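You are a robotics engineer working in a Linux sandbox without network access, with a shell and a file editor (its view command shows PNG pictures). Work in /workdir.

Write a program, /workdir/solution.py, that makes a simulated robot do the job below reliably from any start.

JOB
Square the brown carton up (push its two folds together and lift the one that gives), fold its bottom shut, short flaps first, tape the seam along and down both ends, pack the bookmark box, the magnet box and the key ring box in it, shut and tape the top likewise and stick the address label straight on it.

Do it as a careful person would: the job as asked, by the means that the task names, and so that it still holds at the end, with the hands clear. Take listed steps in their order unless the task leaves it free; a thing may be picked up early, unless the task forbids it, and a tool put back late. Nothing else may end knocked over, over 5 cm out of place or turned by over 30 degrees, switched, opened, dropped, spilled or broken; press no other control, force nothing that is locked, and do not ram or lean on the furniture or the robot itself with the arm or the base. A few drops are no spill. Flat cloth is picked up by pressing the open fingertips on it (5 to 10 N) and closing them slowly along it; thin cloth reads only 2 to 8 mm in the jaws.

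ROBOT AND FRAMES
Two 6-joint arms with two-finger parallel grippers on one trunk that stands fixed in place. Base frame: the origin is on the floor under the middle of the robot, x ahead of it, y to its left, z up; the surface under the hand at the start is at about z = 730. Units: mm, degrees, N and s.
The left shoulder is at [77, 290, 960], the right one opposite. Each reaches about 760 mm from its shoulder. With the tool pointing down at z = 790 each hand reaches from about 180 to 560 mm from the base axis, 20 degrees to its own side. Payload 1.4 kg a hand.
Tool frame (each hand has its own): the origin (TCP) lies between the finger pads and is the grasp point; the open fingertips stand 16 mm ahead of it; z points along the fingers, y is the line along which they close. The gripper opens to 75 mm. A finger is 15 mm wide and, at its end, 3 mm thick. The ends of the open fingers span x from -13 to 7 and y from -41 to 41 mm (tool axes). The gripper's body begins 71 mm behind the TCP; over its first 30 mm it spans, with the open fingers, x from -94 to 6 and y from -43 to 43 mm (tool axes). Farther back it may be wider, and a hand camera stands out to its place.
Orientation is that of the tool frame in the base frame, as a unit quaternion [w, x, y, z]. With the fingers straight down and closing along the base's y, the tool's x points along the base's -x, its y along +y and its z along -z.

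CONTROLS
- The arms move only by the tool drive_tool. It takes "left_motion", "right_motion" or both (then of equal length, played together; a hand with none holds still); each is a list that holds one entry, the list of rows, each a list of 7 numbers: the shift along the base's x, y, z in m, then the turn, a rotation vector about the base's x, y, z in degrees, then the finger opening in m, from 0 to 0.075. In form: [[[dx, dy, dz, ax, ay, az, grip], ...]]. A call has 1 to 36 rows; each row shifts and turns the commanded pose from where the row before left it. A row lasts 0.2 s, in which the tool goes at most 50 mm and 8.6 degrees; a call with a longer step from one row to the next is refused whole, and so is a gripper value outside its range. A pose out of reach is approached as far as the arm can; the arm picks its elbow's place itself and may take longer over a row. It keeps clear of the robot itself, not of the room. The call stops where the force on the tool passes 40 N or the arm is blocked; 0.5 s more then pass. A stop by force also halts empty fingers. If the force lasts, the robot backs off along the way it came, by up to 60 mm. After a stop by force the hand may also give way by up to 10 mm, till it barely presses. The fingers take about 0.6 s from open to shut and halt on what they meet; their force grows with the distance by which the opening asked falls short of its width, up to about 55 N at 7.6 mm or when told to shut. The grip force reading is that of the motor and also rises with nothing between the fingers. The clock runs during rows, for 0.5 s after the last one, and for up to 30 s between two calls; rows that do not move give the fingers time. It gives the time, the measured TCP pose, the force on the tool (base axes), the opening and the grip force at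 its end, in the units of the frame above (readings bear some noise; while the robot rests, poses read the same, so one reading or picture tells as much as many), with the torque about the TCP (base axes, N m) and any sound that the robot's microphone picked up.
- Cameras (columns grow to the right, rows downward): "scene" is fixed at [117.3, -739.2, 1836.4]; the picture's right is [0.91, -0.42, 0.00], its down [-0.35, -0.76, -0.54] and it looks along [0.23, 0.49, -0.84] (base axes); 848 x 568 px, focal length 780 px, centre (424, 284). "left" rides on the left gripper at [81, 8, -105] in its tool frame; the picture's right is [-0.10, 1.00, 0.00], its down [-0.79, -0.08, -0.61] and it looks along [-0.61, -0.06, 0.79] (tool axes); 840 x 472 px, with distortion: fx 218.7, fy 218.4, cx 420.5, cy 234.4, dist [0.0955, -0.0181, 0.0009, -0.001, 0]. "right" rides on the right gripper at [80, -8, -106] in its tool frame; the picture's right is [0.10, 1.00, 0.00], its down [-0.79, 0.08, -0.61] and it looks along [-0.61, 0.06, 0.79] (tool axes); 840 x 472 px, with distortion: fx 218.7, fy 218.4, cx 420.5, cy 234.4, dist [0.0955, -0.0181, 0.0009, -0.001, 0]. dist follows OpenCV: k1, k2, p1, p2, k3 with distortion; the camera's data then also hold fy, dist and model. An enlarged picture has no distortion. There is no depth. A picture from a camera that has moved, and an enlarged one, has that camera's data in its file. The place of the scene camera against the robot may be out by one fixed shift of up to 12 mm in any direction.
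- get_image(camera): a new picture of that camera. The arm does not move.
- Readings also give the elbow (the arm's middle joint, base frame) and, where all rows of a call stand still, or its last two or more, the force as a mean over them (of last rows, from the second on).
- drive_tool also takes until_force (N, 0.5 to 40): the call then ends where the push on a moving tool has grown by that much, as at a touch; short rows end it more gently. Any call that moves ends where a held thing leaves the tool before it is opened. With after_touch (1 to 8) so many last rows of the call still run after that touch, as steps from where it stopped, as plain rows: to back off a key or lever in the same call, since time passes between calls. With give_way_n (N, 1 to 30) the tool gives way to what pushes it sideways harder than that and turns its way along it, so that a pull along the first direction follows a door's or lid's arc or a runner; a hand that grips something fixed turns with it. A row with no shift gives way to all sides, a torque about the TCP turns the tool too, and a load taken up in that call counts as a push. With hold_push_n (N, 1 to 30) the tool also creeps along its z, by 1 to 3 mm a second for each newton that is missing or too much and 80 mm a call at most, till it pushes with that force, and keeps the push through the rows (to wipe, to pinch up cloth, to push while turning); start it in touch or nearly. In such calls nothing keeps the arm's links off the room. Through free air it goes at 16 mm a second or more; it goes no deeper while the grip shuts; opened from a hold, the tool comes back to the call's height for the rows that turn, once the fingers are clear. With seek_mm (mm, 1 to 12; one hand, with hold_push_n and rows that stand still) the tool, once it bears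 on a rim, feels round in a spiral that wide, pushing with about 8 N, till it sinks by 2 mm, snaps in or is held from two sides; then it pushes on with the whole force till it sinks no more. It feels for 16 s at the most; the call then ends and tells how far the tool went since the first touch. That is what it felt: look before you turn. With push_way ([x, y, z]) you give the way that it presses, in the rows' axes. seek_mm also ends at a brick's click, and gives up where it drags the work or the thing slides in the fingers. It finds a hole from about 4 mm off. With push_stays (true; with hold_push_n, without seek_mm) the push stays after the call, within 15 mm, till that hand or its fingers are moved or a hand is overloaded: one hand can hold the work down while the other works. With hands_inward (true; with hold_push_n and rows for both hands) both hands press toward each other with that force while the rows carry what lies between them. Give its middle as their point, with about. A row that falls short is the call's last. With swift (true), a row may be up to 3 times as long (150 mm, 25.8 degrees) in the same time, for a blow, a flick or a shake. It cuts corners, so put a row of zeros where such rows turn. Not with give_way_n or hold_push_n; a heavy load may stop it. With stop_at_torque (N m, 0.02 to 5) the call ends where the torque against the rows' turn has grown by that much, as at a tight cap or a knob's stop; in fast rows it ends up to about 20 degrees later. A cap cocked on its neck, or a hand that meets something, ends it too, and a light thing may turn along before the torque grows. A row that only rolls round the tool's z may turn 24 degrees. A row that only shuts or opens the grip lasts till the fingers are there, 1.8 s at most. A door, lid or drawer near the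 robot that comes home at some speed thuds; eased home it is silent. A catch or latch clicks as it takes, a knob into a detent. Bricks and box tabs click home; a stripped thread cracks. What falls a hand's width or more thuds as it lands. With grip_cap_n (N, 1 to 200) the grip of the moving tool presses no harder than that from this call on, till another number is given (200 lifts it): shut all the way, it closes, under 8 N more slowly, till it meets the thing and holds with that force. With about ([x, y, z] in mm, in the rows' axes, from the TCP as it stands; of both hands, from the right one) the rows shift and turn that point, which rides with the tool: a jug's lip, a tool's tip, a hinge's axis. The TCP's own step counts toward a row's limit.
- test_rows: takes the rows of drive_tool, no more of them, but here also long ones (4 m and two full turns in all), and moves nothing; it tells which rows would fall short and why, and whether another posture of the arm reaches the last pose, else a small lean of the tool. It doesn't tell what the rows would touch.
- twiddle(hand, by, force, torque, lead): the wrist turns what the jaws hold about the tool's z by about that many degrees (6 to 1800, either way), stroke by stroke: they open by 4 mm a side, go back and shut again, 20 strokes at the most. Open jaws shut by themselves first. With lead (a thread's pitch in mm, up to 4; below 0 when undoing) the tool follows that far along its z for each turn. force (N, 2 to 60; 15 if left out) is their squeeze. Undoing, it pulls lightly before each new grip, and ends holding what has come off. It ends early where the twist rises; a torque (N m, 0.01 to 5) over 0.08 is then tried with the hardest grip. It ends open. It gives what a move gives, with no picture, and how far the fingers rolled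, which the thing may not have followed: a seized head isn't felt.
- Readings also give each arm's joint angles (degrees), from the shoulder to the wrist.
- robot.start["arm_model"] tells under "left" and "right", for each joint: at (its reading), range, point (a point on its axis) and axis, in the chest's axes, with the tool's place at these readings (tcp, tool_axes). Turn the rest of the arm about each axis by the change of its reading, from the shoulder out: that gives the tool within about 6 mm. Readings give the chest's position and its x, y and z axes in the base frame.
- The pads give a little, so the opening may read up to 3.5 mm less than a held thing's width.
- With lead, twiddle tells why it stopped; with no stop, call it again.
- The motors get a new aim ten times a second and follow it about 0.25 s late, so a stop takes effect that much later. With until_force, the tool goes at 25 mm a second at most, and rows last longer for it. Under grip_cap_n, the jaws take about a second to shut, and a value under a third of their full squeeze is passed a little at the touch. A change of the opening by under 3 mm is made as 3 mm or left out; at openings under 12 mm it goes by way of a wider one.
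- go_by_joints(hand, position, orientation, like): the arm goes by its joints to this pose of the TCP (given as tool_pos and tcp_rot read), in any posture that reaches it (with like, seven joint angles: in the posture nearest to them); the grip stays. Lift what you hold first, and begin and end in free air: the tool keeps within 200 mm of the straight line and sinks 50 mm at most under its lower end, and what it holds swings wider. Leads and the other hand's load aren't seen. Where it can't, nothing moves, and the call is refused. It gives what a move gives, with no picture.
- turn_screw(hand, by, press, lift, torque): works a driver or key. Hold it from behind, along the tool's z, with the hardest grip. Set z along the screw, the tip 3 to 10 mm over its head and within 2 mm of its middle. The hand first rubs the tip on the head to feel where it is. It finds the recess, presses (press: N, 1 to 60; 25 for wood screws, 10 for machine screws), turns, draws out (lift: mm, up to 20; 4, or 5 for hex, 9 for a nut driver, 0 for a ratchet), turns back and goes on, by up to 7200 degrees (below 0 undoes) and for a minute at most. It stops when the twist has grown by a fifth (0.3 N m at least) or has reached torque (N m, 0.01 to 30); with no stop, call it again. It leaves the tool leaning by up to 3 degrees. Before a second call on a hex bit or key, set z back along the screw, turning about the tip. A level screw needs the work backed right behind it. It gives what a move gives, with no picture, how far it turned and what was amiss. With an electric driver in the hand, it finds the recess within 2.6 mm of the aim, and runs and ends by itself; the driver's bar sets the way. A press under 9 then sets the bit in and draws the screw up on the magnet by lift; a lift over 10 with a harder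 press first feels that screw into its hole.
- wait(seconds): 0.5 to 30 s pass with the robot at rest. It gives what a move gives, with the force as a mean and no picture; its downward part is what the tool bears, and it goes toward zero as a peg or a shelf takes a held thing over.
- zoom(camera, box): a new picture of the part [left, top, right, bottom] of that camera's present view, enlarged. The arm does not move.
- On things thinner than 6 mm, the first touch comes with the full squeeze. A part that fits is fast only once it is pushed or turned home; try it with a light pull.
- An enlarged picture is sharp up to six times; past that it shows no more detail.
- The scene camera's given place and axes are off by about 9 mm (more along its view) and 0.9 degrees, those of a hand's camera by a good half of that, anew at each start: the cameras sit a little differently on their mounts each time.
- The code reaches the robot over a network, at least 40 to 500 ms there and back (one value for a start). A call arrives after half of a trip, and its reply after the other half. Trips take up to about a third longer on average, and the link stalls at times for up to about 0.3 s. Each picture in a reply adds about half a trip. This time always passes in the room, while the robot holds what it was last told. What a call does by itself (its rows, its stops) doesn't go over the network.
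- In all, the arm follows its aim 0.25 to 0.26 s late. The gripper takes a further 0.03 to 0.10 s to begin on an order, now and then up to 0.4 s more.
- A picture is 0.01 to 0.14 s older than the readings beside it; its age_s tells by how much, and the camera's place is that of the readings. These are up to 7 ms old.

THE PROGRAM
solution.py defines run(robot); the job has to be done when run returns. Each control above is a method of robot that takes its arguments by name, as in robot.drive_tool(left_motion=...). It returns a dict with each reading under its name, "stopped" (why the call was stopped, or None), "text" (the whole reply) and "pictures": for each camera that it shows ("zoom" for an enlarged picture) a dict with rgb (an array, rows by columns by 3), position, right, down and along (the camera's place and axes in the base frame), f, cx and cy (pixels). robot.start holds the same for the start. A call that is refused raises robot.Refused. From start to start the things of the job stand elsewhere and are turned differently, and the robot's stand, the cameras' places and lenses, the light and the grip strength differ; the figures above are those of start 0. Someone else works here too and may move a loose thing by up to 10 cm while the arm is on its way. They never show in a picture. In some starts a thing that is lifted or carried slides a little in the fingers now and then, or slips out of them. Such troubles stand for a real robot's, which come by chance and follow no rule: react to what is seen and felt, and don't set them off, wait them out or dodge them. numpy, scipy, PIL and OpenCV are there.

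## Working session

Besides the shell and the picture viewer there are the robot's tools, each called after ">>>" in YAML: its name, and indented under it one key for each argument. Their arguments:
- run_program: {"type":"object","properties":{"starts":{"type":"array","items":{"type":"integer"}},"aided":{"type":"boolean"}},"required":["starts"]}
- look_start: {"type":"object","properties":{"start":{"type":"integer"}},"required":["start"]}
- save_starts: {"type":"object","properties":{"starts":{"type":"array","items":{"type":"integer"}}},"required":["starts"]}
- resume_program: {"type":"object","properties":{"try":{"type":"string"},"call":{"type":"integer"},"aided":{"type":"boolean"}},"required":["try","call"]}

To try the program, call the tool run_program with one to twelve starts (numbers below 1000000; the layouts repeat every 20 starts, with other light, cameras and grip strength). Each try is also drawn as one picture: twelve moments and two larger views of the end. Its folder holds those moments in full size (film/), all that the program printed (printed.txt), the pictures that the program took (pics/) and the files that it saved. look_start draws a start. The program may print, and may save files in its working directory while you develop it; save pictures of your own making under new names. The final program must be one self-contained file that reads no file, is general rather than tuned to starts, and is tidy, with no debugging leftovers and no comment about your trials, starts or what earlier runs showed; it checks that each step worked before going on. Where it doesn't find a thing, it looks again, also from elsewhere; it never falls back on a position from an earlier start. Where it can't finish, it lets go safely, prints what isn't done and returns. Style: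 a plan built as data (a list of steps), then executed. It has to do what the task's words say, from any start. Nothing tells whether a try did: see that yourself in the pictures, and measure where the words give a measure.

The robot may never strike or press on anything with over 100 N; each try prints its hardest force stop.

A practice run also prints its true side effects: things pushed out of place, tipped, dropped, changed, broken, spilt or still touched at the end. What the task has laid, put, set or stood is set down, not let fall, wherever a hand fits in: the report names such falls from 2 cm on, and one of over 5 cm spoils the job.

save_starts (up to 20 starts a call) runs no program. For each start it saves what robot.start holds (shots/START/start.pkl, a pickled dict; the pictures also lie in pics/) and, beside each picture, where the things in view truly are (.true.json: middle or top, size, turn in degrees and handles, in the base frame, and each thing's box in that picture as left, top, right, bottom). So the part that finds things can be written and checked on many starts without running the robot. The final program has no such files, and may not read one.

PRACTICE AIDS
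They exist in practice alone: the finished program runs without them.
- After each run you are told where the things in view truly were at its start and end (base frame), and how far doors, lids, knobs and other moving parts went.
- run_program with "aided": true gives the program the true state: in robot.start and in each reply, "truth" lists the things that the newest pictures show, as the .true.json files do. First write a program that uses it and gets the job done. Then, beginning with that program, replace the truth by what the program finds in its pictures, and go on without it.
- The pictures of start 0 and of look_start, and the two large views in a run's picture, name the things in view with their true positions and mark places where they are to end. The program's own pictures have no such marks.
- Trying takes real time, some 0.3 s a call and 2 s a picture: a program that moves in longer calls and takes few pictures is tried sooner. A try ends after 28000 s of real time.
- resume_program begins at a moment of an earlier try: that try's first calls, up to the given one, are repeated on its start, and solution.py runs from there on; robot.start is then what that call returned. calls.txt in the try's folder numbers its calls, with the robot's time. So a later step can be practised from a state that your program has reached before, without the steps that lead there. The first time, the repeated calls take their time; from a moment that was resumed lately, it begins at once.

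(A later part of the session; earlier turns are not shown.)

```bash
cd /workdir/fin; wc -l *.py; cat f_job.py
```

```text
   257 a_geometry.py
   447 b_rig.py
   240 c_sight.py
   353 d_things.py
   295 e_find.py
   286 f_job.py
   379 g_clear.py
   304 h_open.py
   270 i_fold.py
   182 j_tape.py
   190 k_turn.py
    86 l_pack.py
   189 m_label.py
   116 z_plan.py
  3594 total


# ---------------------------------------------------------------- the job's state, and looking at it

CARTON, GUN, FEEDER, LABEL = "carton", "tape gun", "label feeder", "label"
PARK = {hand: Aim(vec(200, 500 * SIDE[hand], 1040), leaning(50 * SIDE[hand], 20), 75.0) for hand in HANDS}
GOOD_MATCH = 0.62
Load = namedtuple("Load", "name origin gap")
Load.__doc__ = "What a hand carries: its name, how it lay before, and how far it keeps the fingers apart."


def nearest_first(*offsets):
    """All combinations of the offsets, those from the start of each list first."""
    ranks = sorted(itertools.product(*(range(len(values)) for values in offsets)), key=norm)
    return [tuple(values[k] for values, k in zip(offsets, rank)) for rank in ranks]


def both_ways(step, count):
    return [0] + [sign * step * k for k in range(1, count + 1) for sign in (1, -1)]


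def displacement(a, b):
    return float(np.linalg.norm(a.outline - replace(a, centre=b.centre, rotation=b.rotation).outline, axis=1).max())


def choose(options, score, what, enough=25, least=2):
    option, margin = best(options, score, enough)
    if margin < least:
        raise Trouble(f"there is no room to {what}")
    return option


class Job:
    """What is known of the room, and the means to look at it."""

    def __init__(self, robot):
        self.rig = Rig(robot)
        self.things = self.rig.things
        self.things.update(unknown=Unknown(vec(0, 0, 0), np.eye(3)), table=Table(vec(100, 330, TABLE_Z), np.eye(3)))
        self.tints = self.gun_home = self.hold = None
        self.last_seen = None  # the carton, as opposed to where it is taken to be
        self.loads = {}  # by hand
        self.lost = {}  # for each thing that a hand has lost or missed, that hand
        self.fold_force = 17  # with which the flat carton's folds are pushed next
        self.crease_rise = -2.0  # by which the fingertip is then aimed above their crease
        self.holding = False  # whether the left hand keeps the long flaps down
        self.sealed = False  # whether one whole strip of tape lies over them
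        self.labelled = False

    @property
    def carton(self):
        return self.things[CARTON]

    @carton.setter
    def carton(self, carton):
        self.things[CARTON] = carton

    @contextmanager
    def supposing(self, name, thing):
        """For planning: the room with one thing elsewhere."""
        actual, self.things[name] = self.things[name], thing
        try:
            yield
        finally:
            self.things[name] = actual

    def space(self, thing, *without, overhang=15):
        """How far a thing would be from all others, and from hanging too far over the table's edge."""
        foot = thing.outline[thing.outline[:, 2] < thing.outline[:, 2].min() + 12]
        return min(gaps(thing.outline, self.rig.solids("table", *without)).min(),
                   overhang + 20 - self.things["table"].overhang(foot))

    def park(self, *hands):
        away = {hand: PARK[hand] for hand in hands if norm(self.rig[hand].aim.tcp - PARK[hand].tcp) > 20}
        self.rig.travel(away)

    def take(self, hand, name, aim, gap):
        """Notes that the hand has shut on a thing, which lies in it as if the hand were at the aim."""
        self.loads[hand] = Load(name, self.things.pop(name), gap)
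        self.rig[hand].cargo = self.loads[hand].origin.seen_from(aim)

    def leave(self, hand, place):
        """Notes that the hand's load now lies at that place, if that is of any concern."""
        name, self.rig[hand].cargo = self.loads.pop(hand).name, None
        self.things.update({name: place} if place else {})

    def sight_load(self, hand, cameras, turns=("roll", "pitch", "turn")):
        """Measures how the load lies in the hand, where it may have swung between the fingers."""
        arm, name = self.rig[hand], self.loads[hand].name
        views, here = [View(self.rig, camera) for camera in cameras], arm.here()
        fits = {swing: refine(arm.cargo.carried(replace(here, rotation=here.rotation @ ry(swing))), views, self.screens(name),
                              ("x", "y", "z", *turns)) for swing in both_ways(3, 4)}
        fit = fits[max(fits, key=lambda swing: fits[swing].match - 0.003 * abs(swing))]
        if fit.match < GOOD_MATCH:
            raise Trouble(f"the {name} can't be made out in the hand")
        arm.cargo = fit.thing.seen_from(here)

    def view_from(self, hand, eye, target):
        """Takes the camera to about the eye, with the target in plain sight."""
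        arm, solids, other = self.rig[hand], self.rig.solids(), self.rig[OTHER[hand]].bulk()

        def aims():
            for *shift, roll in nearest_first((0, -50, 50, -100, -160), both_ways(65, 2), (0, -50, 50, 100), both_ways(30, 3)):
                rotation = axes(target - eye - shift, SHOULDER[hand] - eye - 150 * UP) @ rz(roll) @ ry(9)
                yield Aim(eye + shift - rotation @ arm.model.mount_at, rotation, 75.0 if arm.cargo is None else 0.0)

        def score(aim, floor):
            q, margin = arm.solve(aim)
            return 3 * margin if 3 * margin <= max(floor, 0) else min(3 * margin, self.rig.clearance(hand, q, 75, solids, other))

        self.rig.travel({hand: choose(aims(), score, f"look with the {hand} hand", least=8)})
        return View(self.rig, hand)

    def screens(self, name):
        """What may hide a thing from the cameras."""
        held = [self.rig[hand].cargo.carried(self.rig[hand].here()) for hand, load in self.loads.items() if load.name != name]
        standing = [thing for other, thing in self.things.items() if other not in (name, "unknown", "table")]
        return ROBOT_BODY + [part for thing in standing + held for part in thing.blocks()]

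    def locate(self, name, views, spans, free):
        """Looks for a thing close to its last place. The edges of other things may look like a box's, but not their colour."""
        fit = locate(self.things[name], views, self.screens(name), {**NEARBY, **(spans or {})}, free)
        mistaken = name in BOXES and lacks_colour(fit.thing, BOXES[name][1], views, self.tints, self.screens(name))
        return fit._replace(match=0) if mistaken else fit

    def search(self, name, views):
        """Looks for a thing widely round its last place, or, in many views, everywhere."""
        others, last = self.screens(name), self.things.get(name)
        if name == CARTON:
            if last is None:
                return find_flat_carton(views, others)
            return find_carton([last] + [self.last_seen] * (self.last_seen.upright != last.upright), views, others)
        near = None if last is None or len(views) > 4 else last.centre
        if name in BOXES:
            floors = [TABLE_Z] + [TABLE_Z + 30] * int(last is not None and self.things["table"].overhang([last.centre]) > -100)
            fit = max((find_box(name, views, self.tints, others, near, floor) for floor in floors), key=worth)
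            doubtful = last is not None and len(views) > 1 and 0 < fit.match < 0.85
            return max(fit, find_fallen_box(fit.thing, views, others), key=worth) if doubtful else fit
        if name == GUN:
            return find_gun(views, self.tints, others)
        return find_feeder(views, self.tints, others, near)

    def accept(self, name, fit, doubt=0.0):
        """Notes a fit if it is good, and tells whether it was."""
        good = fit.match > GOOD_MATCH + doubt and fit.seen > 250
        if good:
            self.things[name] = fit.thing.facing(self.things[name].yaw) if name in BOXES and name in self.things else fit.thing
            self.last_seen = fit.thing if name == CARTON else self.last_seen
        return good

    def busy(self, hand):
        return hand in self.loads or self.rig[hand].cargo is not None or any(self.rig[hand].aim.push)

    def find(self, name, hand, free=(), spans=None, afresh=False):
        """Goes and looks at a thing, or at what is most like it, from more and more places until it is found."""
        if not self.busy(OTHER[hand]):
            self.park(OTHER[hand])
        views, centre = [], self.things[name].centre

        def sights():
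            for turn, out, height, short in ((0, 170, 300, 0), (-50, 200, 280, 0), (50, 200, 280, 50), (0, 100, 350, 80)):
                away = unit(at_height(SHOULDER[hand] - centre, 0))
                yield centre + out * rz(turn) @ away + height * UP, centre - short * away
            yield from SURVEYS[0][hand]

        doubts = (1 if name in self.lost else 0.14, 0.08, 0.04)  # one view can't tell how a fallen thing lies
        for (eye, target), doubt in itertools.zip_longest(sights(), doubts, fillvalue=0):
            views.append(self.view_from(hand, vec(*eye), vec(*target)))
            if not afresh and self.accept(name, self.locate(name, views, spans, free), doubt):
                return
            fit = self.search(name, views)
            if self.accept(name, fit, doubt):
                return
            centre = fit.thing.centre if fit.seen else centre
        raise Trouble(f"the {name} can't be found")

    def glance(self, name, hands, free=(), spans=None):
        """Looks at a thing from where the hands are. Tells whether it was seen near its last place."""
        views = [View(self.rig, hand) for hand in hands]
        fit = self.locate(name, views, spans, free)
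        if fit.match < 0.8:
            wider = self.locate(name, views, {**(spans or {}), "x": 28, "y": 28, "yaw": 12}, free)
            fit = wider if wider.match > fit.match + 0.12 else fit
        return self.accept(name, fit, -0.06 if name == CARTON and displacement(self.carton, fit.thing) < 9 else 0.02)

    def approach(self, name, goals, free=(), leeway=18):
        """Brings the hands up to a thing and makes sure that it still lies there."""
        goals = {hand: goals[hand] for hand in HANDS if hand in goals}
        before = self.things[name]
        try:
            self.rig.travel(goals)
        except Blocked:
            self.park(*(hand for hand in HANDS if hand in goals or not self.busy(hand)))
            self.rig.travel(goals)
        if not self.glance(name, goals, free):
            self.find(name, next(iter(goals)), free)
            if displacement(before, self.things[name]) < leeway:
                self.rig.travel(goals)
        if displacement(before, self.things[name]) >= leeway:
            raise Moved(f"the {name} has moved")


CALIBRATION_JOINTS = {
    LEFT: ((43, 43, 50, 55, 123, 38), (29, 35, 70, 34, 52, -52), (19, 31, 102, -16, 20, -9),
           (50, 19, 155, -75, 110, 84), (39, 35, 62, 70, 82, -76), (-57, 13, 134, 72, 27, 3),
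           (20, 39, 60, 75, 67, 58), (94, 1, 152, -72, 158, -85), (15, -73, 146, 35, 65, 62)),
    RIGHT: ((36, 42, 71, 76, 156, 94), (-35, 14, 153, -53, 30, 42), (-21, 35, 83, 66, 47, 43),
            (36, 39, 75, 78, 122, -21), (-18, 7, 115, 14, 38, -100), (32, 4, 155, -73, 121, 33),
            (57, 6, 151, -42, 158, -110), (37, 48, 45, 58, 111, 38), (32, -54, 165, -9, 123, 44))}
# Eyes and targets: a first round over the table, and a second for what that missed.
SURVEYS = ({LEFT: (((290, 230, 1090), (340, 170, 730)), ((420, 120, 1100), (580, 80, 760)), ((300, 60, 1090), (330, -30, 730))),
            RIGHT: (((300, -200, 1100), (360, -170, 730)), ((420, -300, 1100), (560, -250, 740)),
                    ((380, -500, 1090), (520, -560, 750)), ((260, -480, 1090), (300, -570, 730)))},
           {LEFT: (((260, 60, 1060), (220, 90, 730)), ((400, 280, 1080), (560, 120, 760)), ((380, -20, 1100), (480, -60, 730))),
            RIGHT: (((260, -330, 1080), (260, -280, 730)), ((380, -120, 1100), (500, -40, 730)),
                    ((330, -640, 1060), (440, -620, 750)))})
LEVEL_SPREAD = vec(0.5, 0.5, 6)  # of the frame's roll, pitch and height


def look_round(job, sights, hand):
    views = [job.view_from(hand, vec(*eye), vec(*target)) for eye, target in sights[hand]]
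    job.park(hand)
    return views


def reframe(job, views, tilt, shift):
    """Tilts and shifts the frame in which the arms are reckoned. The things stay at their heights."""
    def anew(point):
        return TABLE_Z * UP + tilt @ (point - TABLE_Z * UP) + shift

    for hand, arm in job.rig.arms.items():
        arm.model = replace(arm.model, shift=anew(SHOULDER[hand] + arm.model.shift) - SHOULDER[hand], tilt=tilt @ arm.model.tilt)
        arm.aim = arm.here()
    for name, thing in job.things.items():
        job.things[name] = thing.placed(anew(thing.centre), thing.yaw)
    for view in views:
        view.place(job.rig)


def level(job, views, names):
    """Levels the frame on the named things, which all stand on the table."""
    rows, rises = [], []
    for name in names:
        thing = job.things[name]
        seen = refine(thing, views, job.screens(name), ("x", "y", "z", "yaw")).thing
        job.things[name] = thing.placed(seen.centre, seen.yaw)
        rows.append(vec(*np.radians([seen.centre[1], -seen.centre[0]]), 1) * LEVEL_SPREAD)
        rises.append(seen.centre[2] - thing.centre[2])
    rows, weights = np.array(rows), np.ones(len(rows))
    for _ in range(10):
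        values = np.linalg.solve(rows.T * weights @ rows + np.eye(3), rows.T * weights @ rises)
        weights = 1 / (1 + ((rises - rows @ values) / 2) ** 2)
    roll, pitch, rise = values * LEVEL_SPREAD
    reframe(job, views, spin((-roll, -pitch, 0)), -rise * UP)


def survey(job):
    """Calibrates the arms on the table and the leaflet, and finds all things of the job."""
    rig, views, overview = job.rig, [], []
    job.park(*HANDS)
    for hand in HANDS:
        for joints in CALIBRATION_JOINTS[hand]:
            rig.travel({hand: Aim(*forward(hand, vec(*joints)), 75.0)})
            views.append(View(rig, hand))
        overview += look_round(job, SURVEYS[0], hand)
    views += overview
    leaflet, match, _ = find_leaflet(views[::2], calibrate(rig, views))
    if match < GOOD_MATCH:
        raise Trouble("the leaflet can't be made out")
    job.things["leaflet"], job.tints = replace(leaflet, centre=at_height(leaflet.centre, TABLE_Z)), table_tints(views)
    level(job, views, ["leaflet"])
    names = missing = [FEEDER, *BOXES, GUN, CARTON]
    for sights in (*SURVEYS[1:], None):
        missing = [name for name in missing if not job.accept(name, job.search(name, overview))]
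        if missing and sights is None:
            raise Trouble(f"the {' and the '.join(missing)} can't be found")
        if missing:
            overview += [view for hand in HANDS for view in look_round(job, sights, hand)]
    level(job, views, ["leaflet", *names])
    plate = locate(Plate(vec(0, 0, 0), np.eye(3)), views, [], {"x": 21}, ["z"])
    reframe(job, views, np.eye(3), vec(-plate.thing.centre[0] * (plate.match > GOOD_MATCH), 0, 0))
    table = find_table(views, job.screens("table"))
    if table.match < GOOD_MATCH:
        raise Trouble("the table's edges can't be made out")
    job.things["table"] = table.thing
    del job.things["unknown"]
```

```bash
cd /workdir/fin; cat k_turn.py; cat z_plan.py
```

```text
# ---------------------------------------------------------------- turning the carton over

def best_tool(job, usual, moments, floor=-math.inf, enough=12):
    """Of the tool orientations round a usual heading, tilt and roll: the one that suits the moments, and the margin."""
    tools = (leaning(*np.add(usual, change)) for change in nearest_first(both_ways(20, 2), both_ways(10, 1), both_ways(30, 1)))
    return best(tools, lambda tool, low: job.rig.ease(moments(tool), [CARTON], max(low, floor)), enough)


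def steering_tip(carton, hand, tool, off, along, up=0, force=0):
    """The fingertips on a long wall: off its middle they turn the carton."""
    aim = tip_at(carton.at(SIDE[hand] * (86.4 + off), SIDE[hand] * along, 15 + up), tool)
    return aim.pushing(-SIDE[hand] * force * carton.rotation[:, 0])


def lever(carton, target):
    """How far off the walls' middles the fingertips begin."""
    turn = wrap(target.yaw - carton.yaw)
    return math.copysign(70, turn) * (abs(turn) > 3)


def steering_tools(job, target, floor=-math.inf):
    def moments(hand, tool):
        return [{hand: steering_tip(job.carton, hand, tool, 25, first, 60)},
                *({hand: steering_tip(place, hand, tool, 0, along), "at": place} for place, along in
                  ((job.carton, first), (turned, first), (turned, 0), (target, 0)))]
    turned, first = job.carton.placed(job.carton.centre, target.yaw), lever(job.carton, target)
    return {hand: best_tool(job, usual, partial(moments, hand), floor)
            for hand, usual in ((LEFT, (-100, 50, -150)), (RIGHT, (80, 40, 150)))}


def steer(job, target):
    """Turns the upright carton between two fingertips, then slides it between them."""
    rig, tools, first = job.rig, steering_tools(job, target), lever(job.carton, target)

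    def tips(place, off=0, up=0, along=first, force=0):
        return {hand: steering_tip(place, hand, tools[hand][0], off, along, up, force) for hand in HANDS}

    job.approach(CARTON, tips(job.carton, 25, 60))
    rig.move(tips(job.carton, 25))
    rig.settle(*HANDS)
    turned = job.carton.placed(job.carton.centre, target.yaw)
    if first:
        rig.move(*(tips(place) for place in [job.carton, *between(job.carton, turned, 4)]), speed=8)
        rig.move(tips(turned, 14), tips(turned, 14, 0, 0), speed=15)
    rig.move(tips(turned, -3, 0, 0, 3), speed=8)
    rig.move(tips(target, -3, 0, 0, 3), speed=8)
    rig.move(tips(target, 4, 0, 0), speed=3)
    job.carton = target
    rig.move(tips(target, 25, 0, 0), tips(target, 25, 60, 0))
    if not job.glance(CARTON, HANDS, spans={"x": 21, "y": 21, "yaw": 12}):
        job.find(CARTON, RIGHT)


def bring_in_reach(job, target, moments):
    """Steers a carton that has strayed toward a target, until the hands can do these moments of work on it."""
    for _ in range(4):
        if job.rig.ease(moments(job.carton), [CARTON]) > -3:
            return
        steer(job, between(job.carton, job.carton.placed(target.centre, target.yaw),
                           1 + int(abs(wrap(target.yaw - job.carton.yaw)) / 35))[0])


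def turning_spot(job, target):
    """The nearest place where the carton meets nothing as it is turned, and then slid to the target."""
    def score(place, floor):
        turned = place.placed(place.centre, target.yaw)
        return min(job.space(stage, CARTON, overhang=25) for stage in between(place, turned, 6) + between(turned, target, 6))

    shifts = nearest_first(both_ways(12, 4) + [-60, -72], both_ways(20, 3))
    return best((job.carton.placed(job.carton.centre + (x, y, 0), job.carton.yaw) for x, y in shifts), score,
                min(18, score(target, 0) - 1))[0]


def tipped(carton, angle):
    """The carton, standing on its flaps, tipped about the lower edge of the near one."""
    rotation = carton.rotation @ ry(-angle)
    return replace(carton, centre=carton.at(-83.4, 0, -131) + rotation @ (83.4, 0, 131), rotation=rotation)


def lying(carton):
    """The carton once it has been tipped onto its near wall, with its open end as the one to be worked on."""
    return Carton(tipped(carton, 90).centre, rz(carton.yaw + 180) @ ry(-90), under=90.0).resting()


def tipping_push(carton, tool, angle, off=0):
    return tip_at(tipped(carton, angle).at(86.4 + off, 0, 37), tool)


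def foot_stop(carton, tool, off=0):
    return tip_at(carton.at(-88.4 - off, 0, -123), tool)


def receiver(carton, angle, back=0):
    """The right fingers under the upper edge of the near wall."""
    rotation = sideways(carton.yaw - 15, np.interp(angle, (70, 85), (15, 30)), 1)
    point = tipped(carton, angle).at(-83.4, 0, 53) + (22 - back) * rotation[:, 2] - 6 * UP
    return tip_at(at_height(point, max(point[2], TABLE_Z + 7)), rotation)


def tipping_tools(job, carton, floor=-math.inf):
    def pushes(tool):
        return [{LEFT: tipping_push(carton, tool, angle), "at": tipped(carton, angle)} for angle in (0, 20, 40)]

    def stops(tool):
        return [{RIGHT: foot_stop(carton, tool), "at": tipped(carton, 20)}, {RIGHT: foot_stop(carton, tool, 40).up(60)},
                *({RIGHT: foot_stop(carton, tool, 20).back(70).toward(receiver(carton, 44, 40), share)} for share in (0, 0.3, 0.5, 0.7))]

    return {LEFT: best_tool(job, (-80, 50, -90), pushes, floor), RIGHT: best_tool(job, (60, 60, 90), stops, floor)}


def packing_stands(carton):
    spots = nearest_first(both_ways(20, 2) + [-60, -80], both_ways(20, 2), both_ways(10, 1))
    upright = Carton(vec(0, 0, 0), np.eye(3), under=carton.under).resting()
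    return [upright.placed(vec(400 + x, -200 + y, 0), yaw - 165) for x, y, yaw in spots]


def second_raisings(job, carton, count=12):
    stands = [stand for stand in packing_stands(carton) if job.space(stand, CARTON) > 25][:count]
    pinches = nearest_first((-30, 0, -60), (30, 45, 15), (20, 28, 35))
    return (raising(carton, stand, along, skew, dip, -1) for stand in stands for along, skew, dip in pinches)


def turning_ease(job, carton, floor):
    moments = [{RIGHT: receiver(carton, angle, back)} for angle, back in ((44, 40), (44, 0), (70, 0), (85, 0), (85, 45))]
    least = carton_ease(job, moments, [tipped(carton, angle) for angle in (0, 45, 90)], floor)
    for tools in (tipping_tools, steering_tools):
        if least > floor:
            least = min(least, *(margin for _, margin in tools(job, carton, floor).values()))
    if least > floor:
        ways = second_raisings(job, lying(carton), 1)
        least = min(least, best(ways, lambda way, low: raising_ease(job, way, max(low, floor)), least)[1])
    return least


def sure_turning_ease(job, carton, floor):
    """The same, allowing for a carton that ends a few degrees off."""
    least = math.inf
    for off, grace in ((0, 0), (-3, 5), (3, 5)):
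        least = min(least, grace + turning_ease(job, carton.varied("yaw", off), floor - grace)) if least > floor else least
    return least


def set_sideways(job):
    """Turns the carton until it can be tipped to the right."""
    job.find(CARTON, RIGHT)
    spots = nearest_first(both_ways(15, 2) + [-45, -60, -75], both_ways(20, 2), both_ways(6, 1) + [12, 18])
    target = choose((job.carton.placed(vec(400 + x, -50 + y, 0), 78 + yaw) for x, y, yaw in spots),
                    partial(sure_turning_ease, job), "turn the carton over", enough=10, least=-6)
    needed, spot = min(3, turning_ease(job, target, -5) - 5), turning_spot(job, target)
    if lever(job.carton, target) and displacement(job.carton, spot) > 1:
        steer(job, spot)
    for _ in range(3):
        if displacement(job.carton, target) < 32 and turning_ease(job, job.carton, needed) > needed:
            return
        steer(job, target)


def tip_over(job):
    """Tips the carton with the left hand and lowers it onto its side with the right."""
    if not job.carton.upright:
        return
    rig = job.rig
    (push_tool, _), (stop_tool, _) = tipping_tools(job, job.carton).values()
    job.approach(CARTON, {LEFT: tipping_push(job.carton, push_tool, 0, 25), RIGHT: foot_stop(job.carton, stop_tool, 40).up(60)})
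    carton = job.carton
    push, stop = partial(tipping_push, carton, push_tool), partial(foot_stop, carton, stop_tool)
    rig.move({LEFT: push(0, 20), RIGHT: stop(20).up(6)})
    rig.settle(*HANDS)
    rig.move({RIGHT: stop()}, speed=8)
    rig.move(*({LEFT: push(angle)} for angle in range(0, 21, 5)), speed=6)
    rig.move({RIGHT: stop(20).back(70)}, {RIGHT: receiver(carton, 44, 40)})
    rig.settle(RIGHT)
    rig.move({RIGHT: receiver(carton, 44)}, speed=15)
    rig.move(*({LEFT: push(angle)} for angle in range(25, 41, 5)), speed=6)
    rig.move({LEFT: push(40, 30)})
    rig.move(*({RIGHT: receiver(carton, angle)} for angle in range(50, 86, 5)), speed=8)
    rig.move({RIGHT: receiver(carton, 85, 45)}, speed=5)
    job.carton = lying(carton)
    rig.move({RIGHT: rig[RIGHT].aim.up(100)})
    job.find(CARTON, LEFT, SIDES, {"x": 21, "y": 21, "yaw": 12})


def stand_on_bottom(job):
    if not job.carton.upright:
        raise_carton(job, LEFT, partial(second_raisings, job))
        job.carton = job.carton.turned_about()
    job.park(LEFT)
    job.find(CARTON, RIGHT, SIDES, {"x": 21, "y": 21, "yaw": 12})


# ---------------------------------------------------------------- the plan

Step = namedtuple("Step", "words action arguments", defaults=((),))
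PLAN = [
    Step("find the things", survey),
    Step("set the boxes aside", clear_boxes),
    Step("lay the tape gun ready", ready_gun),
    Step("square the carton up", square_up),
    Step("stand it bottom up", stand_up),
    Step("set it square", set_square),
    Step("fold the bottom's short flaps", fold_shorts),
    Step("fold the bottom's long flaps", fold_longs),
    Step("tape the bottom", tape),
    Step("check the bottom's tape", check_tape),
    Step("set the carton sideways", set_sideways),
    Step("tip it over", tip_over),
    Step("stand it on its bottom", stand_on_bottom),
    *(Step(f"pack the {name}", pack, (name,)) for name in BOXES),
    Step("bring the carton before the robot", bring_before),
    Step("fold the top's short flaps", fold_shorts),
    Step("fold the top's long flaps", fold_longs),
    Step("tape the top", tape),
    Step("check the top's tape", check_tape),
    Step("stick the label on", stick_label),
    Step("press it down", press_label),
    Step("check the label", check_label),
    Step("put the tape gun back", return_gun),
    Step("take the hands clear", Job.park, HANDS),
]
TRIES = 8


def back_off(job, hand):
    """Lets go of the carton and takes the hand away from it."""
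    arm = job.rig[hand]
    here = arm.here().gripping(max(arm.gap(), min(arm.gap() + 25, 75.0) * (arm.read("finger_force") > 4)))
    outs = [here.back(back).moved((ahead, 0, 0)) for back, ahead in ((50, 0), (25, 0), (0, 0), (0, 15))]
    ways = [[here, out, out.up(up)] for out in outs for up in (50, 20, 0)]
    way = best(ways, lambda aims, floor: min(map(arm.freedom, aims[1:])), 0)[0]
    try:
        job.rig.move(*({hand: aim} for aim in way), speed=12, loose=True)
    except Trouble as trouble:
        print(f"Backing off: {trouble}.")


def free_hands(job, keep=()):
    """After a trouble: notes what has slipped out, sets down what has not, and looks for what fell."""
    rig = job.rig
    rig.take_reading(rig.robot.wait(seconds=1))
    for hand, load in list(job.loads.items()):
        if rig[hand].gap() < load.gap - 6:
            below = rig[hand].cargo.carried(rig[hand].here())
            job.leave(hand, load.origin.placed(below.centre, below.yaw))
            job.lost[load.name] = hand
    for hand in HANDS:
        if hand not in job.loads and not (hand == LEFT and job.holding) and norm(rig[hand].aim.tcp - PARK[hand].tcp) > 20:
            back_off(job, hand)
    for hand in [hand for hand, load in job.loads.items() if load.name not in keep]:
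        put_back(job, hand)
    for name, hand in list(job.lost.items()):
        job.find(name, hand, afresh=True)
        del job.lost[name]


def take_stock(job, trouble):
    """After a trouble: frees the hands, looks at the carton anew, and sees to a box or tape gun that has fallen badly."""
    free_hands(job, [LABEL])
    if job.gun_home is not None and not job.holding:
        job.find(CARTON, RIGHT, afresh=True)
    if isinstance(trouble, HemmedIn):
        slide_free(job, trouble.names)
    for name in [name for name in BOXES if name in job.things]:
        if job.things[name].propped(job.things["table"]) and not lies_in(job.carton, job.things[name]):
            lay_flat(job, name)
    if job.gun_home is not None and not job.labelled and not lies_ready(job):
        ready_gun(job)


def attempt(job, step):
    """Tries a step a few times, and tells whether it was done."""
    tries, last_trouble = TRIES, None
    while tries > 0:
        try:
            if last_trouble:
                take_stock(job, last_trouble)
            last_trouble = None
            step.action(job, *step.arguments)
            return True
        except Moved as news:
            print(f"About to {step.words}: {news}.")
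            tries, last_trouble = tries - 0.25, news if any(map(job.busy, HANDS)) else last_trouble
        except (Trouble, job.rig.robot.Refused) as trouble:
            print(f"Trying to {step.words}: {trouble}.")
            tries, last_trouble = tries - 1, trouble
    return False


def give_up(job):
    job.holding, job.lost = False, {}
    try:
        free_hands(job)
        job.park(*HANDS)
    except (Trouble, job.rig.robot.Refused) as trouble:
        print(f"Letting go: {trouble}.")


def run(robot):
    job = Job(robot)
    for number, step in enumerate(PLAN):
        if not attempt(job, step):
            give_up(job)
            print("Not done: " + "; ".join(step.words for step in PLAN[number:]) + ".")
            return
    print("The carton is packed, taped shut and labelled.")
```

```bash
cd /workdir/fin; sed -n 170,304p h_open.py; sed -n 1,95p i_fold.py; cat l_pack.py
```

```text
        pushes = [(fold(shear + lift, (0, deep, rise)), share * fold_pressure(job, shear)) for lift, deep, share in stages]
        rig.move(*({LEFT: stop.pushing(-push - 3 * UP), RIGHT: aim.pushing(push)} for aim, push in pushes), speed=3, loose=True)
        slip = sum(SIDE[hand] * (rig[hand].aim.point - rig[hand].here().point) @ across for hand in HANDS)
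        if 13 < slip < 30 and shear > LOOSE_SHEAR:  # the fold lies between the fingers
            return vec(0, 12, -13)
        if slip > 13:
            job.crease_rise = np.clip(job.crease_rise + (-1 if slip > 30 else 2), -5, 3)
            rig.move(*({hand: rig[hand].here().moved(out * SIDE[hand] * across).up(up) for hand in HANDS}
                       for out, up in ((0, 0), (35, 3), (40, 50))), speed=8, loose=True)
            raise Moved("the carton has slipped from between the hands")
    return vec(0, 0, rise)


def push_folds(job):
    """Pushes the two folds together, lifting the right one, and bends the carton past square."""
    rig = job.rig
    stop_tilt, tilt = (best_tilt(job, partial(moments, job.carton))[0] for moments in (stop_moments, push_moments))
    job.approach(CARTON, {LEFT: fold_stop(job.carton, stop_tilt).up(70),
                          RIGHT: fold_push(job.carton, tilt, 0, (0, -25, 75))}, ["shear"])
    carton = job.carton = job.carton.sheared(2) if job.carton.shear < 9 else job.carton
    fold, across = partial(fold_push, carton, tilt), rz(carton.yaw)[:, 1]
    rig.move({LEFT: fold_stop(carton, stop_tilt).up(15)})
    rig.settle(LEFT)
    stop = rig.feel_down(LEFT, 30).moved(-11 * across).up(0.5)
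    rig.move({LEFT: rig[LEFT].aim.up(3)}, {LEFT: stop.moved(8 * across)}, {LEFT: stop}, speed=4)
    shift = catch_folds(job, stop, fold)
    way = [{LEFT: stop.moved(20 * across).up(8), RIGHT: fold(carton.shear, (0, -25, 0))},
           {LEFT: stop, RIGHT: fold(carton.shear + 3, shift)}]
    for shear in np.linspace(carton.shear + 10, 88, 8):
        push = fold_pressure(job, shear)
        way.append({LEFT: stop.pushing(-push - 3 * UP), RIGHT: fold(shear, shift).pushing(push)})
        rig.move(way[-1], speed=6, loose=True)
        if norm(rig[RIGHT].here().point - rig[RIGHT].aim.point) > 25:
            rig.move(*({LEFT: stop, RIGHT: step[RIGHT].pushing(2 * across)} for step in way[:0:-1]), way[0], speed=12, loose=True)
            job.fold_force += 2
            raise Trouble("the carton's folds do not give")
    rig.move({LEFT: stop, RIGHT: fold(88, shift).pushing(push - 11 * UP)}, speed=5, loose=True)
    rig.move({LEFT: stop.moved(20 * across).up(5)}, speed=4)
    rig.move(*({LEFT: aim} for aim in off_stop(carton, stop)))
    tight = min(10, job.space(carton.sheared(88), CARTON, overhang=90) - 4)
    for shear, press in ((100, 10), (111, 7), (121, 4), (OVER_SHEAR, 2), (116, 2), (100, 4), (85, 4), (OPEN_SHEAR, 2)):
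        if shear < 90 or job.space(carton.sheared(shear), CARTON, overhang=90) > tight:
            rig.move({RIGHT: fold(shear, shift).pushing(across - press * UP)}, speed=8, loose=True)
    rig.move({RIGHT: fold(OPEN_SHEAR - 10, (0, -10, 0))}, {RIGHT: fold(OPEN_SHEAR - 10, (0, -25, 10))}, speed=8, loose=True)
    rig.move({RIGHT: fold(OPEN_SHEAR, (0, -30, 60)), LEFT: rig[LEFT].aim.up(40)}, loose=True)
    job.carton = carton.sheared(OPEN_SHEAR)


def square_up(job):
    if job.carton.shear < 40:
        lay_ready(job)
        push_folds(job)
    job.find(CARTON, LEFT, ["shear"], {"shear": 30, "x": 28, "y": 42, "yaw": 12})
    if job.carton.shear < 40:
        raise Trouble("the carton has not opened")


# -- raising it by its upper flap

RAISING = ((0, 0, 0), (10, 0, 2), (20, 0, 5), (30, 0, 10), (45, 0, 22), (60, 0.2, 30), (75, 0.6, 30), (90, 1, 20))


def standing_places(job, shear):
    """Free places for the carton to be raised to, from where both hands can take it."""
    upright = Carton(vec(0, 0, 0), np.eye(3), shear).resting()
    for yaw, (x, y) in itertools.product((35, 25, 15), nearest_first(both_ways(20, 5), both_ways(30, 3))):
        place = upright.placed(vec(380 + x, -90 + y, 0), yaw - 0.8 * max(shear - 68, 0))
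        if carton_ease(job, [over_shorts(place), short_pinch(place)], [place], 15) > 15:
            yield place
    raise Trouble("there is no room to stand the carton")


def raising(carton, stand, along, skew, dip, side):
    """The places of a carton that is raised onto its far end, each with the aim of the hand on its upper flap."""
    start = carton.on_flap("far", 0, 48, along)
    pin = (start - carton.centre) @ carton.rotation
    end, way = stand.at(*pin), []
    for tilt, share, lift in RAISING:
        turn = rz(carton.yaw + wrap(stand.yaw - carton.yaw, -60 * (side < 0)) * share)
        place = replace(carton, rotation=turn @ ry(tilt - 90)).resting()
        point = at_height(start + (end - start) * tilt / 90, place.at(*pin)[2] + lift)
        way.append((replace(place, centre=point - place.rotation @ pin),
                    Aim(point, turn @ ry(max(tilt, dip)) @ sideways(skew, 0, side), 0.0)))
    return way


def raisings(carton, stand, few=False):
    pinches = itertools.product(*(((20, 35), (30, 60), (-30, -60)) if few
                                  else ((20, 28, 35, 45), (30, 60, 0), (-45, -30, -65, -15))))
    return (raising(carton, stand, along, skew, dip, 1) for dip, along, skew in pinches)


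def before_flap(aim):
    return aim.back(65).up(10).gripping(62.0)


def off_flap(place, aim):
    turn = rz(place.yaw)
    return Aim(aim.tcp + 37 * UP, turn @ ry(-15) @ turn.T @ aim.rotation, 40.0)


def raising_ease(job, way, floor, hand=LEFT):
    (lying, first), last = way[0], way[-1]
    moments = [{hand: before_flap(first)}, {hand: first.gripping(50.0), "at": lying}, {hand: off_flap(*last)}]
    return carton_ease(job, moments + [{hand: aim} for _, aim in way[1:]], [place for place, _ in way[3::2]], floor)


def raise_carton(job, hand, ways):
    """Stands the lying carton on its far end; ways gives the options for a carton."""
    rig = job.rig

    def chosen():
        return choose(ways(job.carton), lambda way, floor: raising_ease(job, way, floor, hand), "stand the carton up", enough=14)

    job.park(OTHER[hand])
    job.approach(CARTON, {hand: before_flap(chosen()[0][1])}, ["shear", "far"])
    places, aims = zip(*chosen())
    rig.move({hand: aims[0].back(55).gripping(62.0)})
    rig.settle(hand)
    rig.move({hand: aims[0].gripping(62.0)}, {hand: aims[0].gripping(45.0)}, speed=15)
    rig.grip([hand], 0.0, 7)
    rig.move(*({hand: aim} for aim in aims[1:4]), speed=9)
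    rig.move(*({hand: aim} for aim in aims[4:]), speed=15, grip_cap_n=30)
    rig.move({hand: aims[-1].up(-18)}, speed=4)
    job.carton = places[-1].resting()
    rig.grip([hand], 40.0)
    rig.move({hand: off_flap(places[-1], aims[-1])}, loose=True)


def stand_up(job):
    """Stands the carton on its top flaps, so that its bottom is up."""
    if not job.carton.upright:
        stands = list(itertools.islice(standing_places(job, job.carton.shear), 4))
        raise_carton(job, LEFT, lambda carton: (way for stand in stands for way in raisings(carton, stand)))
    job.find(CARTON, RIGHT, SIDES, {"x": 21, "y": 21, "yaw": 12, "shear": 12})


# ---------------------------------------------------------------- folding the flaps

SHEAR_PEAK, SHORT_PEAK = 140, 146  # card springs back: so far are the walls and the short flaps bent


def short_pinch(carton, lift=0.0, grip=0.0):
    """Both hands on the short flaps of the upright carton."""
    return {hand: Aim(carton.on_flap(hand, 0, 58, 10 * SIDE[hand]) + lift * UP, leaning(carton.yaw + carton.shear - 90, 30), grip)
            for hand in HANDS}


def over_shorts(carton):
    return {hand: replace(aim.back(50), rotation=ry(-8) @ aim.rotation) for hand, aim in short_pinch(carton, 15, 75.0).items()}


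def short_push(carton, angle, lift, up=0):
    """The fingers of both hands on the short flaps. At first their slanting edges bear down too, which steadies the carton."""
    tilt, lean = np.interp(angle, (0, 22, 45, 115, SHORT_PEAK), (8, 19, 30, 30, 22)), np.interp(angle, (22, 60), (20, 12))
    return {hand: tip_at(carton.on_flap(hand, angle, 60, -6 * SIDE[hand], lift) + up * UP,
                         rz(carton.yaw) @ ry(-lean) @ leaning(-90 * SIDE[hand], tilt)) for hand in HANDS}


def short_moments(carton):
    return [short_push(carton, 0, 40, 45), short_push(carton, 0, 40), short_push(carton, SHORT_PEAK, 3)]


def bent(carton, shear):
    """The carton at another shear, turned so that both hands have an easy reach."""
    return replace(carton, shear=shear).placed(carton.centre, carton.yaw - 0.6 * (shear - 90))


def folding_ease(job, carton, floor):
    moments = [over_shorts(carton), short_pinch(carton), *short_moments(carton)]
    places = [carton] + [bent(carton, SHEAR_PEAK)] * (carton.under < 45)
    return carton_ease(job, moments + [short_pinch(place, 8) for place in places[1:]], places, floor)


def folding_place(job):
    square = replace(job.carton, shear=90.0)
    spots = nearest_first(both_ways(20, 4), both_ways(25, 3), both_ways(8, 2))
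    return choose((square.placed(vec(380 + x, -80 + y, 0), yaw) for x, y, yaw in spots),
                  lambda place, floor: folding_ease(job, place, floor), "fold the short flaps", enough=20)


def carry(job, target, peak=None):
    """Takes the upright carton to the target by its short flaps, on the way bending it to a peak shear."""
    rig = job.rig
    bring_in_reach(job, target, lambda carton: [over_shorts(carton), short_pinch(carton)])
    job.approach(CARTON, over_shorts(job.carton), ["shear", *SIDES])
    rig.settle(*HANDS)
    rig.move(short_pinch(job.carton, 0, 75.0), speed=15)
    rig.grip(HANDS, 0.0)
    way = [job.carton, *between(job.carton, target, 2)]
    if peak:
        way += [bent(target, shear) for shear in (90 + (peak - 90) * share for share in (0.5, 1, 0.5))] + [target]
    rig.move(*(short_pinch(place, 8) for place in way), speed=15)
    rig.move(short_pinch(target), speed=5)
    job.carton = target
    rig.grip(HANDS, 70.0)
    rig.move(over_shorts(target), loose=True)
    if not job.glance(CARTON, HANDS, SIDES, {"shear": 18}):
        job.find(CARTON, LEFT, SIDES, {"shear": 30})


def set_square(job):
    """Sets the upright carton before the robot, bending it until it stays square."""
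    peak = SHEAR_PEAK
    for _ in range(3):
        carry(job, folding_place(job), peak)
        if abs(job.carton.shear - 90) < 5:
            return
        peak = SHEAR_PEAK if job.carton.shear < 90 else 165 - job.carton.shear
    raise Trouble("the carton does not stay square")


def fold_shorts(job):
    """Folds both short flaps in, so far that they stay nearly flat."""
    rig, job.sealed = job.rig, False
    if abs(job.carton.shear - 90) > 8:
        set_square(job)
    bring_in_reach(job, folding_place(job), short_moments)
    job.approach(CARTON, short_push(job.carton, 0, 40, 45), ["shear", *SIDES])
    carton = job.carton = job.carton.creasing(*HANDS)
    rig.settle(*HANDS)
    rig.move(short_push(carton, 0, 40), short_push(carton, 0, 20))
    rig.move(*(short_push(carton, angle, 3) for angle in (10, 22, 35)), speed=8, loose=True)
    job.carton = carton.folded(left=35, right=35)
    if not job.glance(CARTON, HANDS, ["shear", *SIDES]) or abs(job.carton.shear - 90) > 12:
        rig.move(short_push(carton, 0, 40), short_push(carton, 0, 40, 45), loose=True)
        job.carton = carton
        raise Trouble("the carton gives way instead of its flaps")
    rig.move(*(short_push(carton, angle, 3) for angle in np.linspace(45, SHORT_PEAK, 9)), speed=8, loose=True)
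    rig.move(short_push(carton, 90, 5), short_push(carton, 70, 5), short_push(carton, 70, 5, 75), speed=10, loose=True)


# ---------------------------------------------------------------- packing

Berth = namedtuple("Berth", "across along end lean")
Berth.__doc__ = """A box's place on the carton's floor, the end of the carton that the fingers point to, and
their lean across it, which keeps the wrist off the far flap."""
BERTHS = {"bookmark box": Berth(-33, 0, 1, 0), "magnet box": Berth(38, -45, -1, 14), "key ring box": Berth(38, 58, 1, 14)}
CARTON_FLOOR = -47


def packing_grasp(name, box):
    """The box is held off its middle, so that the gripper stays in the middle of the carton."""
    berth = BERTHS[name]
    return Grasp(15, 22 - berth.along * berth.end, 0, 0, box.size[2] - 23)


def berthed(carton, name, size, up=0):
    """A box in its berth; or, leaning, above it and nearer the carton's middle."""
    berth = BERTHS[name]
    across, lean = berth.across * np.interp(up, (40, 100), (1, 0.5)), berth.lean * (up > 0)
    height = CARTON_FLOOR + size[2] / 2 + size[1] / 2 * abs(cos_sin(lean)[1]) + up
    return Box(carton.at(across, berth.along, height), carton.rotation @ ry(-lean) @ rz(90 * berth.end), size)


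def lies_in(carton, box):
    across, along, height = (box.centre - carton.centre) @ carton.rotation
    return carton.upright and abs(across) < 75 and abs(along) < 105 and height < 35


def facing_right_hand(box):
    """The box, seen so that its x points away from the right shoulder."""
    return box.facing(heading(box.centre - SHOULDER[RIGHT]))


def handing_ease(job, name, box, floor):
    box = facing_right_hand(box)
    least = grasp_ease(job, RIGHT, name, box, packing_grasp(name, box), floor)
    return min(least, job.rig.ease([{RIGHT: box_aim(box, packing_grasp(name, box)).up(130)}], [name], floor))


def lower_into_carton(job, name):
    """Takes the box that the right hand holds down into its berth, lets go of it and comes out again."""
    rig, arm = job.rig, job.rig[RIGHT]

    def over(up, grip=0.0):
        return {RIGHT: held.aim_for(berthed(job.carton, name, held.size, up), grip)}

    held = arm.cargo
    job.approach(CARTON, over(200), SIDES)
    job.sight_load(RIGHT, [RIGHT], ("pitch", "turn"))
    held = arm.cargo
    rig.move(over(200))
    rig.settle(RIGHT)
    if not rig.move(over(100), over(40), speed=5, touch=8):
        rig.settle(RIGHT)
        rig.move(over(3), speed=4, touch=6)
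    height = arm.here().tcp[2] - over(1)[RIGHT].tcp[2]
    way_out = [up for up in (40, 100, 190) if up > height] or [200]
    if height > 36:
        rig.move(*map(over, way_out), speed=14)
        raise Trouble(f"something stopped the {name} on its way into the carton")
    job.leave(RIGHT, berthed(job.carton, name, held.size))
    opening = held.size[1] + 9
    rig.grip([RIGHT], opening)
    rig.move(*(over(up, opening) for up in way_out), speed=14, loose=True)


def pack(job, name):
    if not lies_in(job.carton, job.things[name]):
        if handing_ease(job, name, job.things[name], 8) <= 8:
            pass_on(job, RIGHT, name, lambda place, wanted: handing_ease(job, name, place, wanted) > wanted)
        job.park(LEFT)
        job.things[name] = facing_right_hand(job.things[name])
        pick_box(job, RIGHT, name, packing_grasp(name, job.things[name]))
        lower_into_carton(job, name)
    if not job.glance(name, [RIGHT], ["z", "pitch"], {"x": 14, "y": 14}):
        job.find(name, RIGHT)
    if not lies_in(job.carton, job.things[name]):
        raise Trouble(f"the {name} is not in the carton")
    del job.things[name]


def bring_before(job):
    """Sets the packed carton before the robot."""
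    carry(job, folding_place(job))
```

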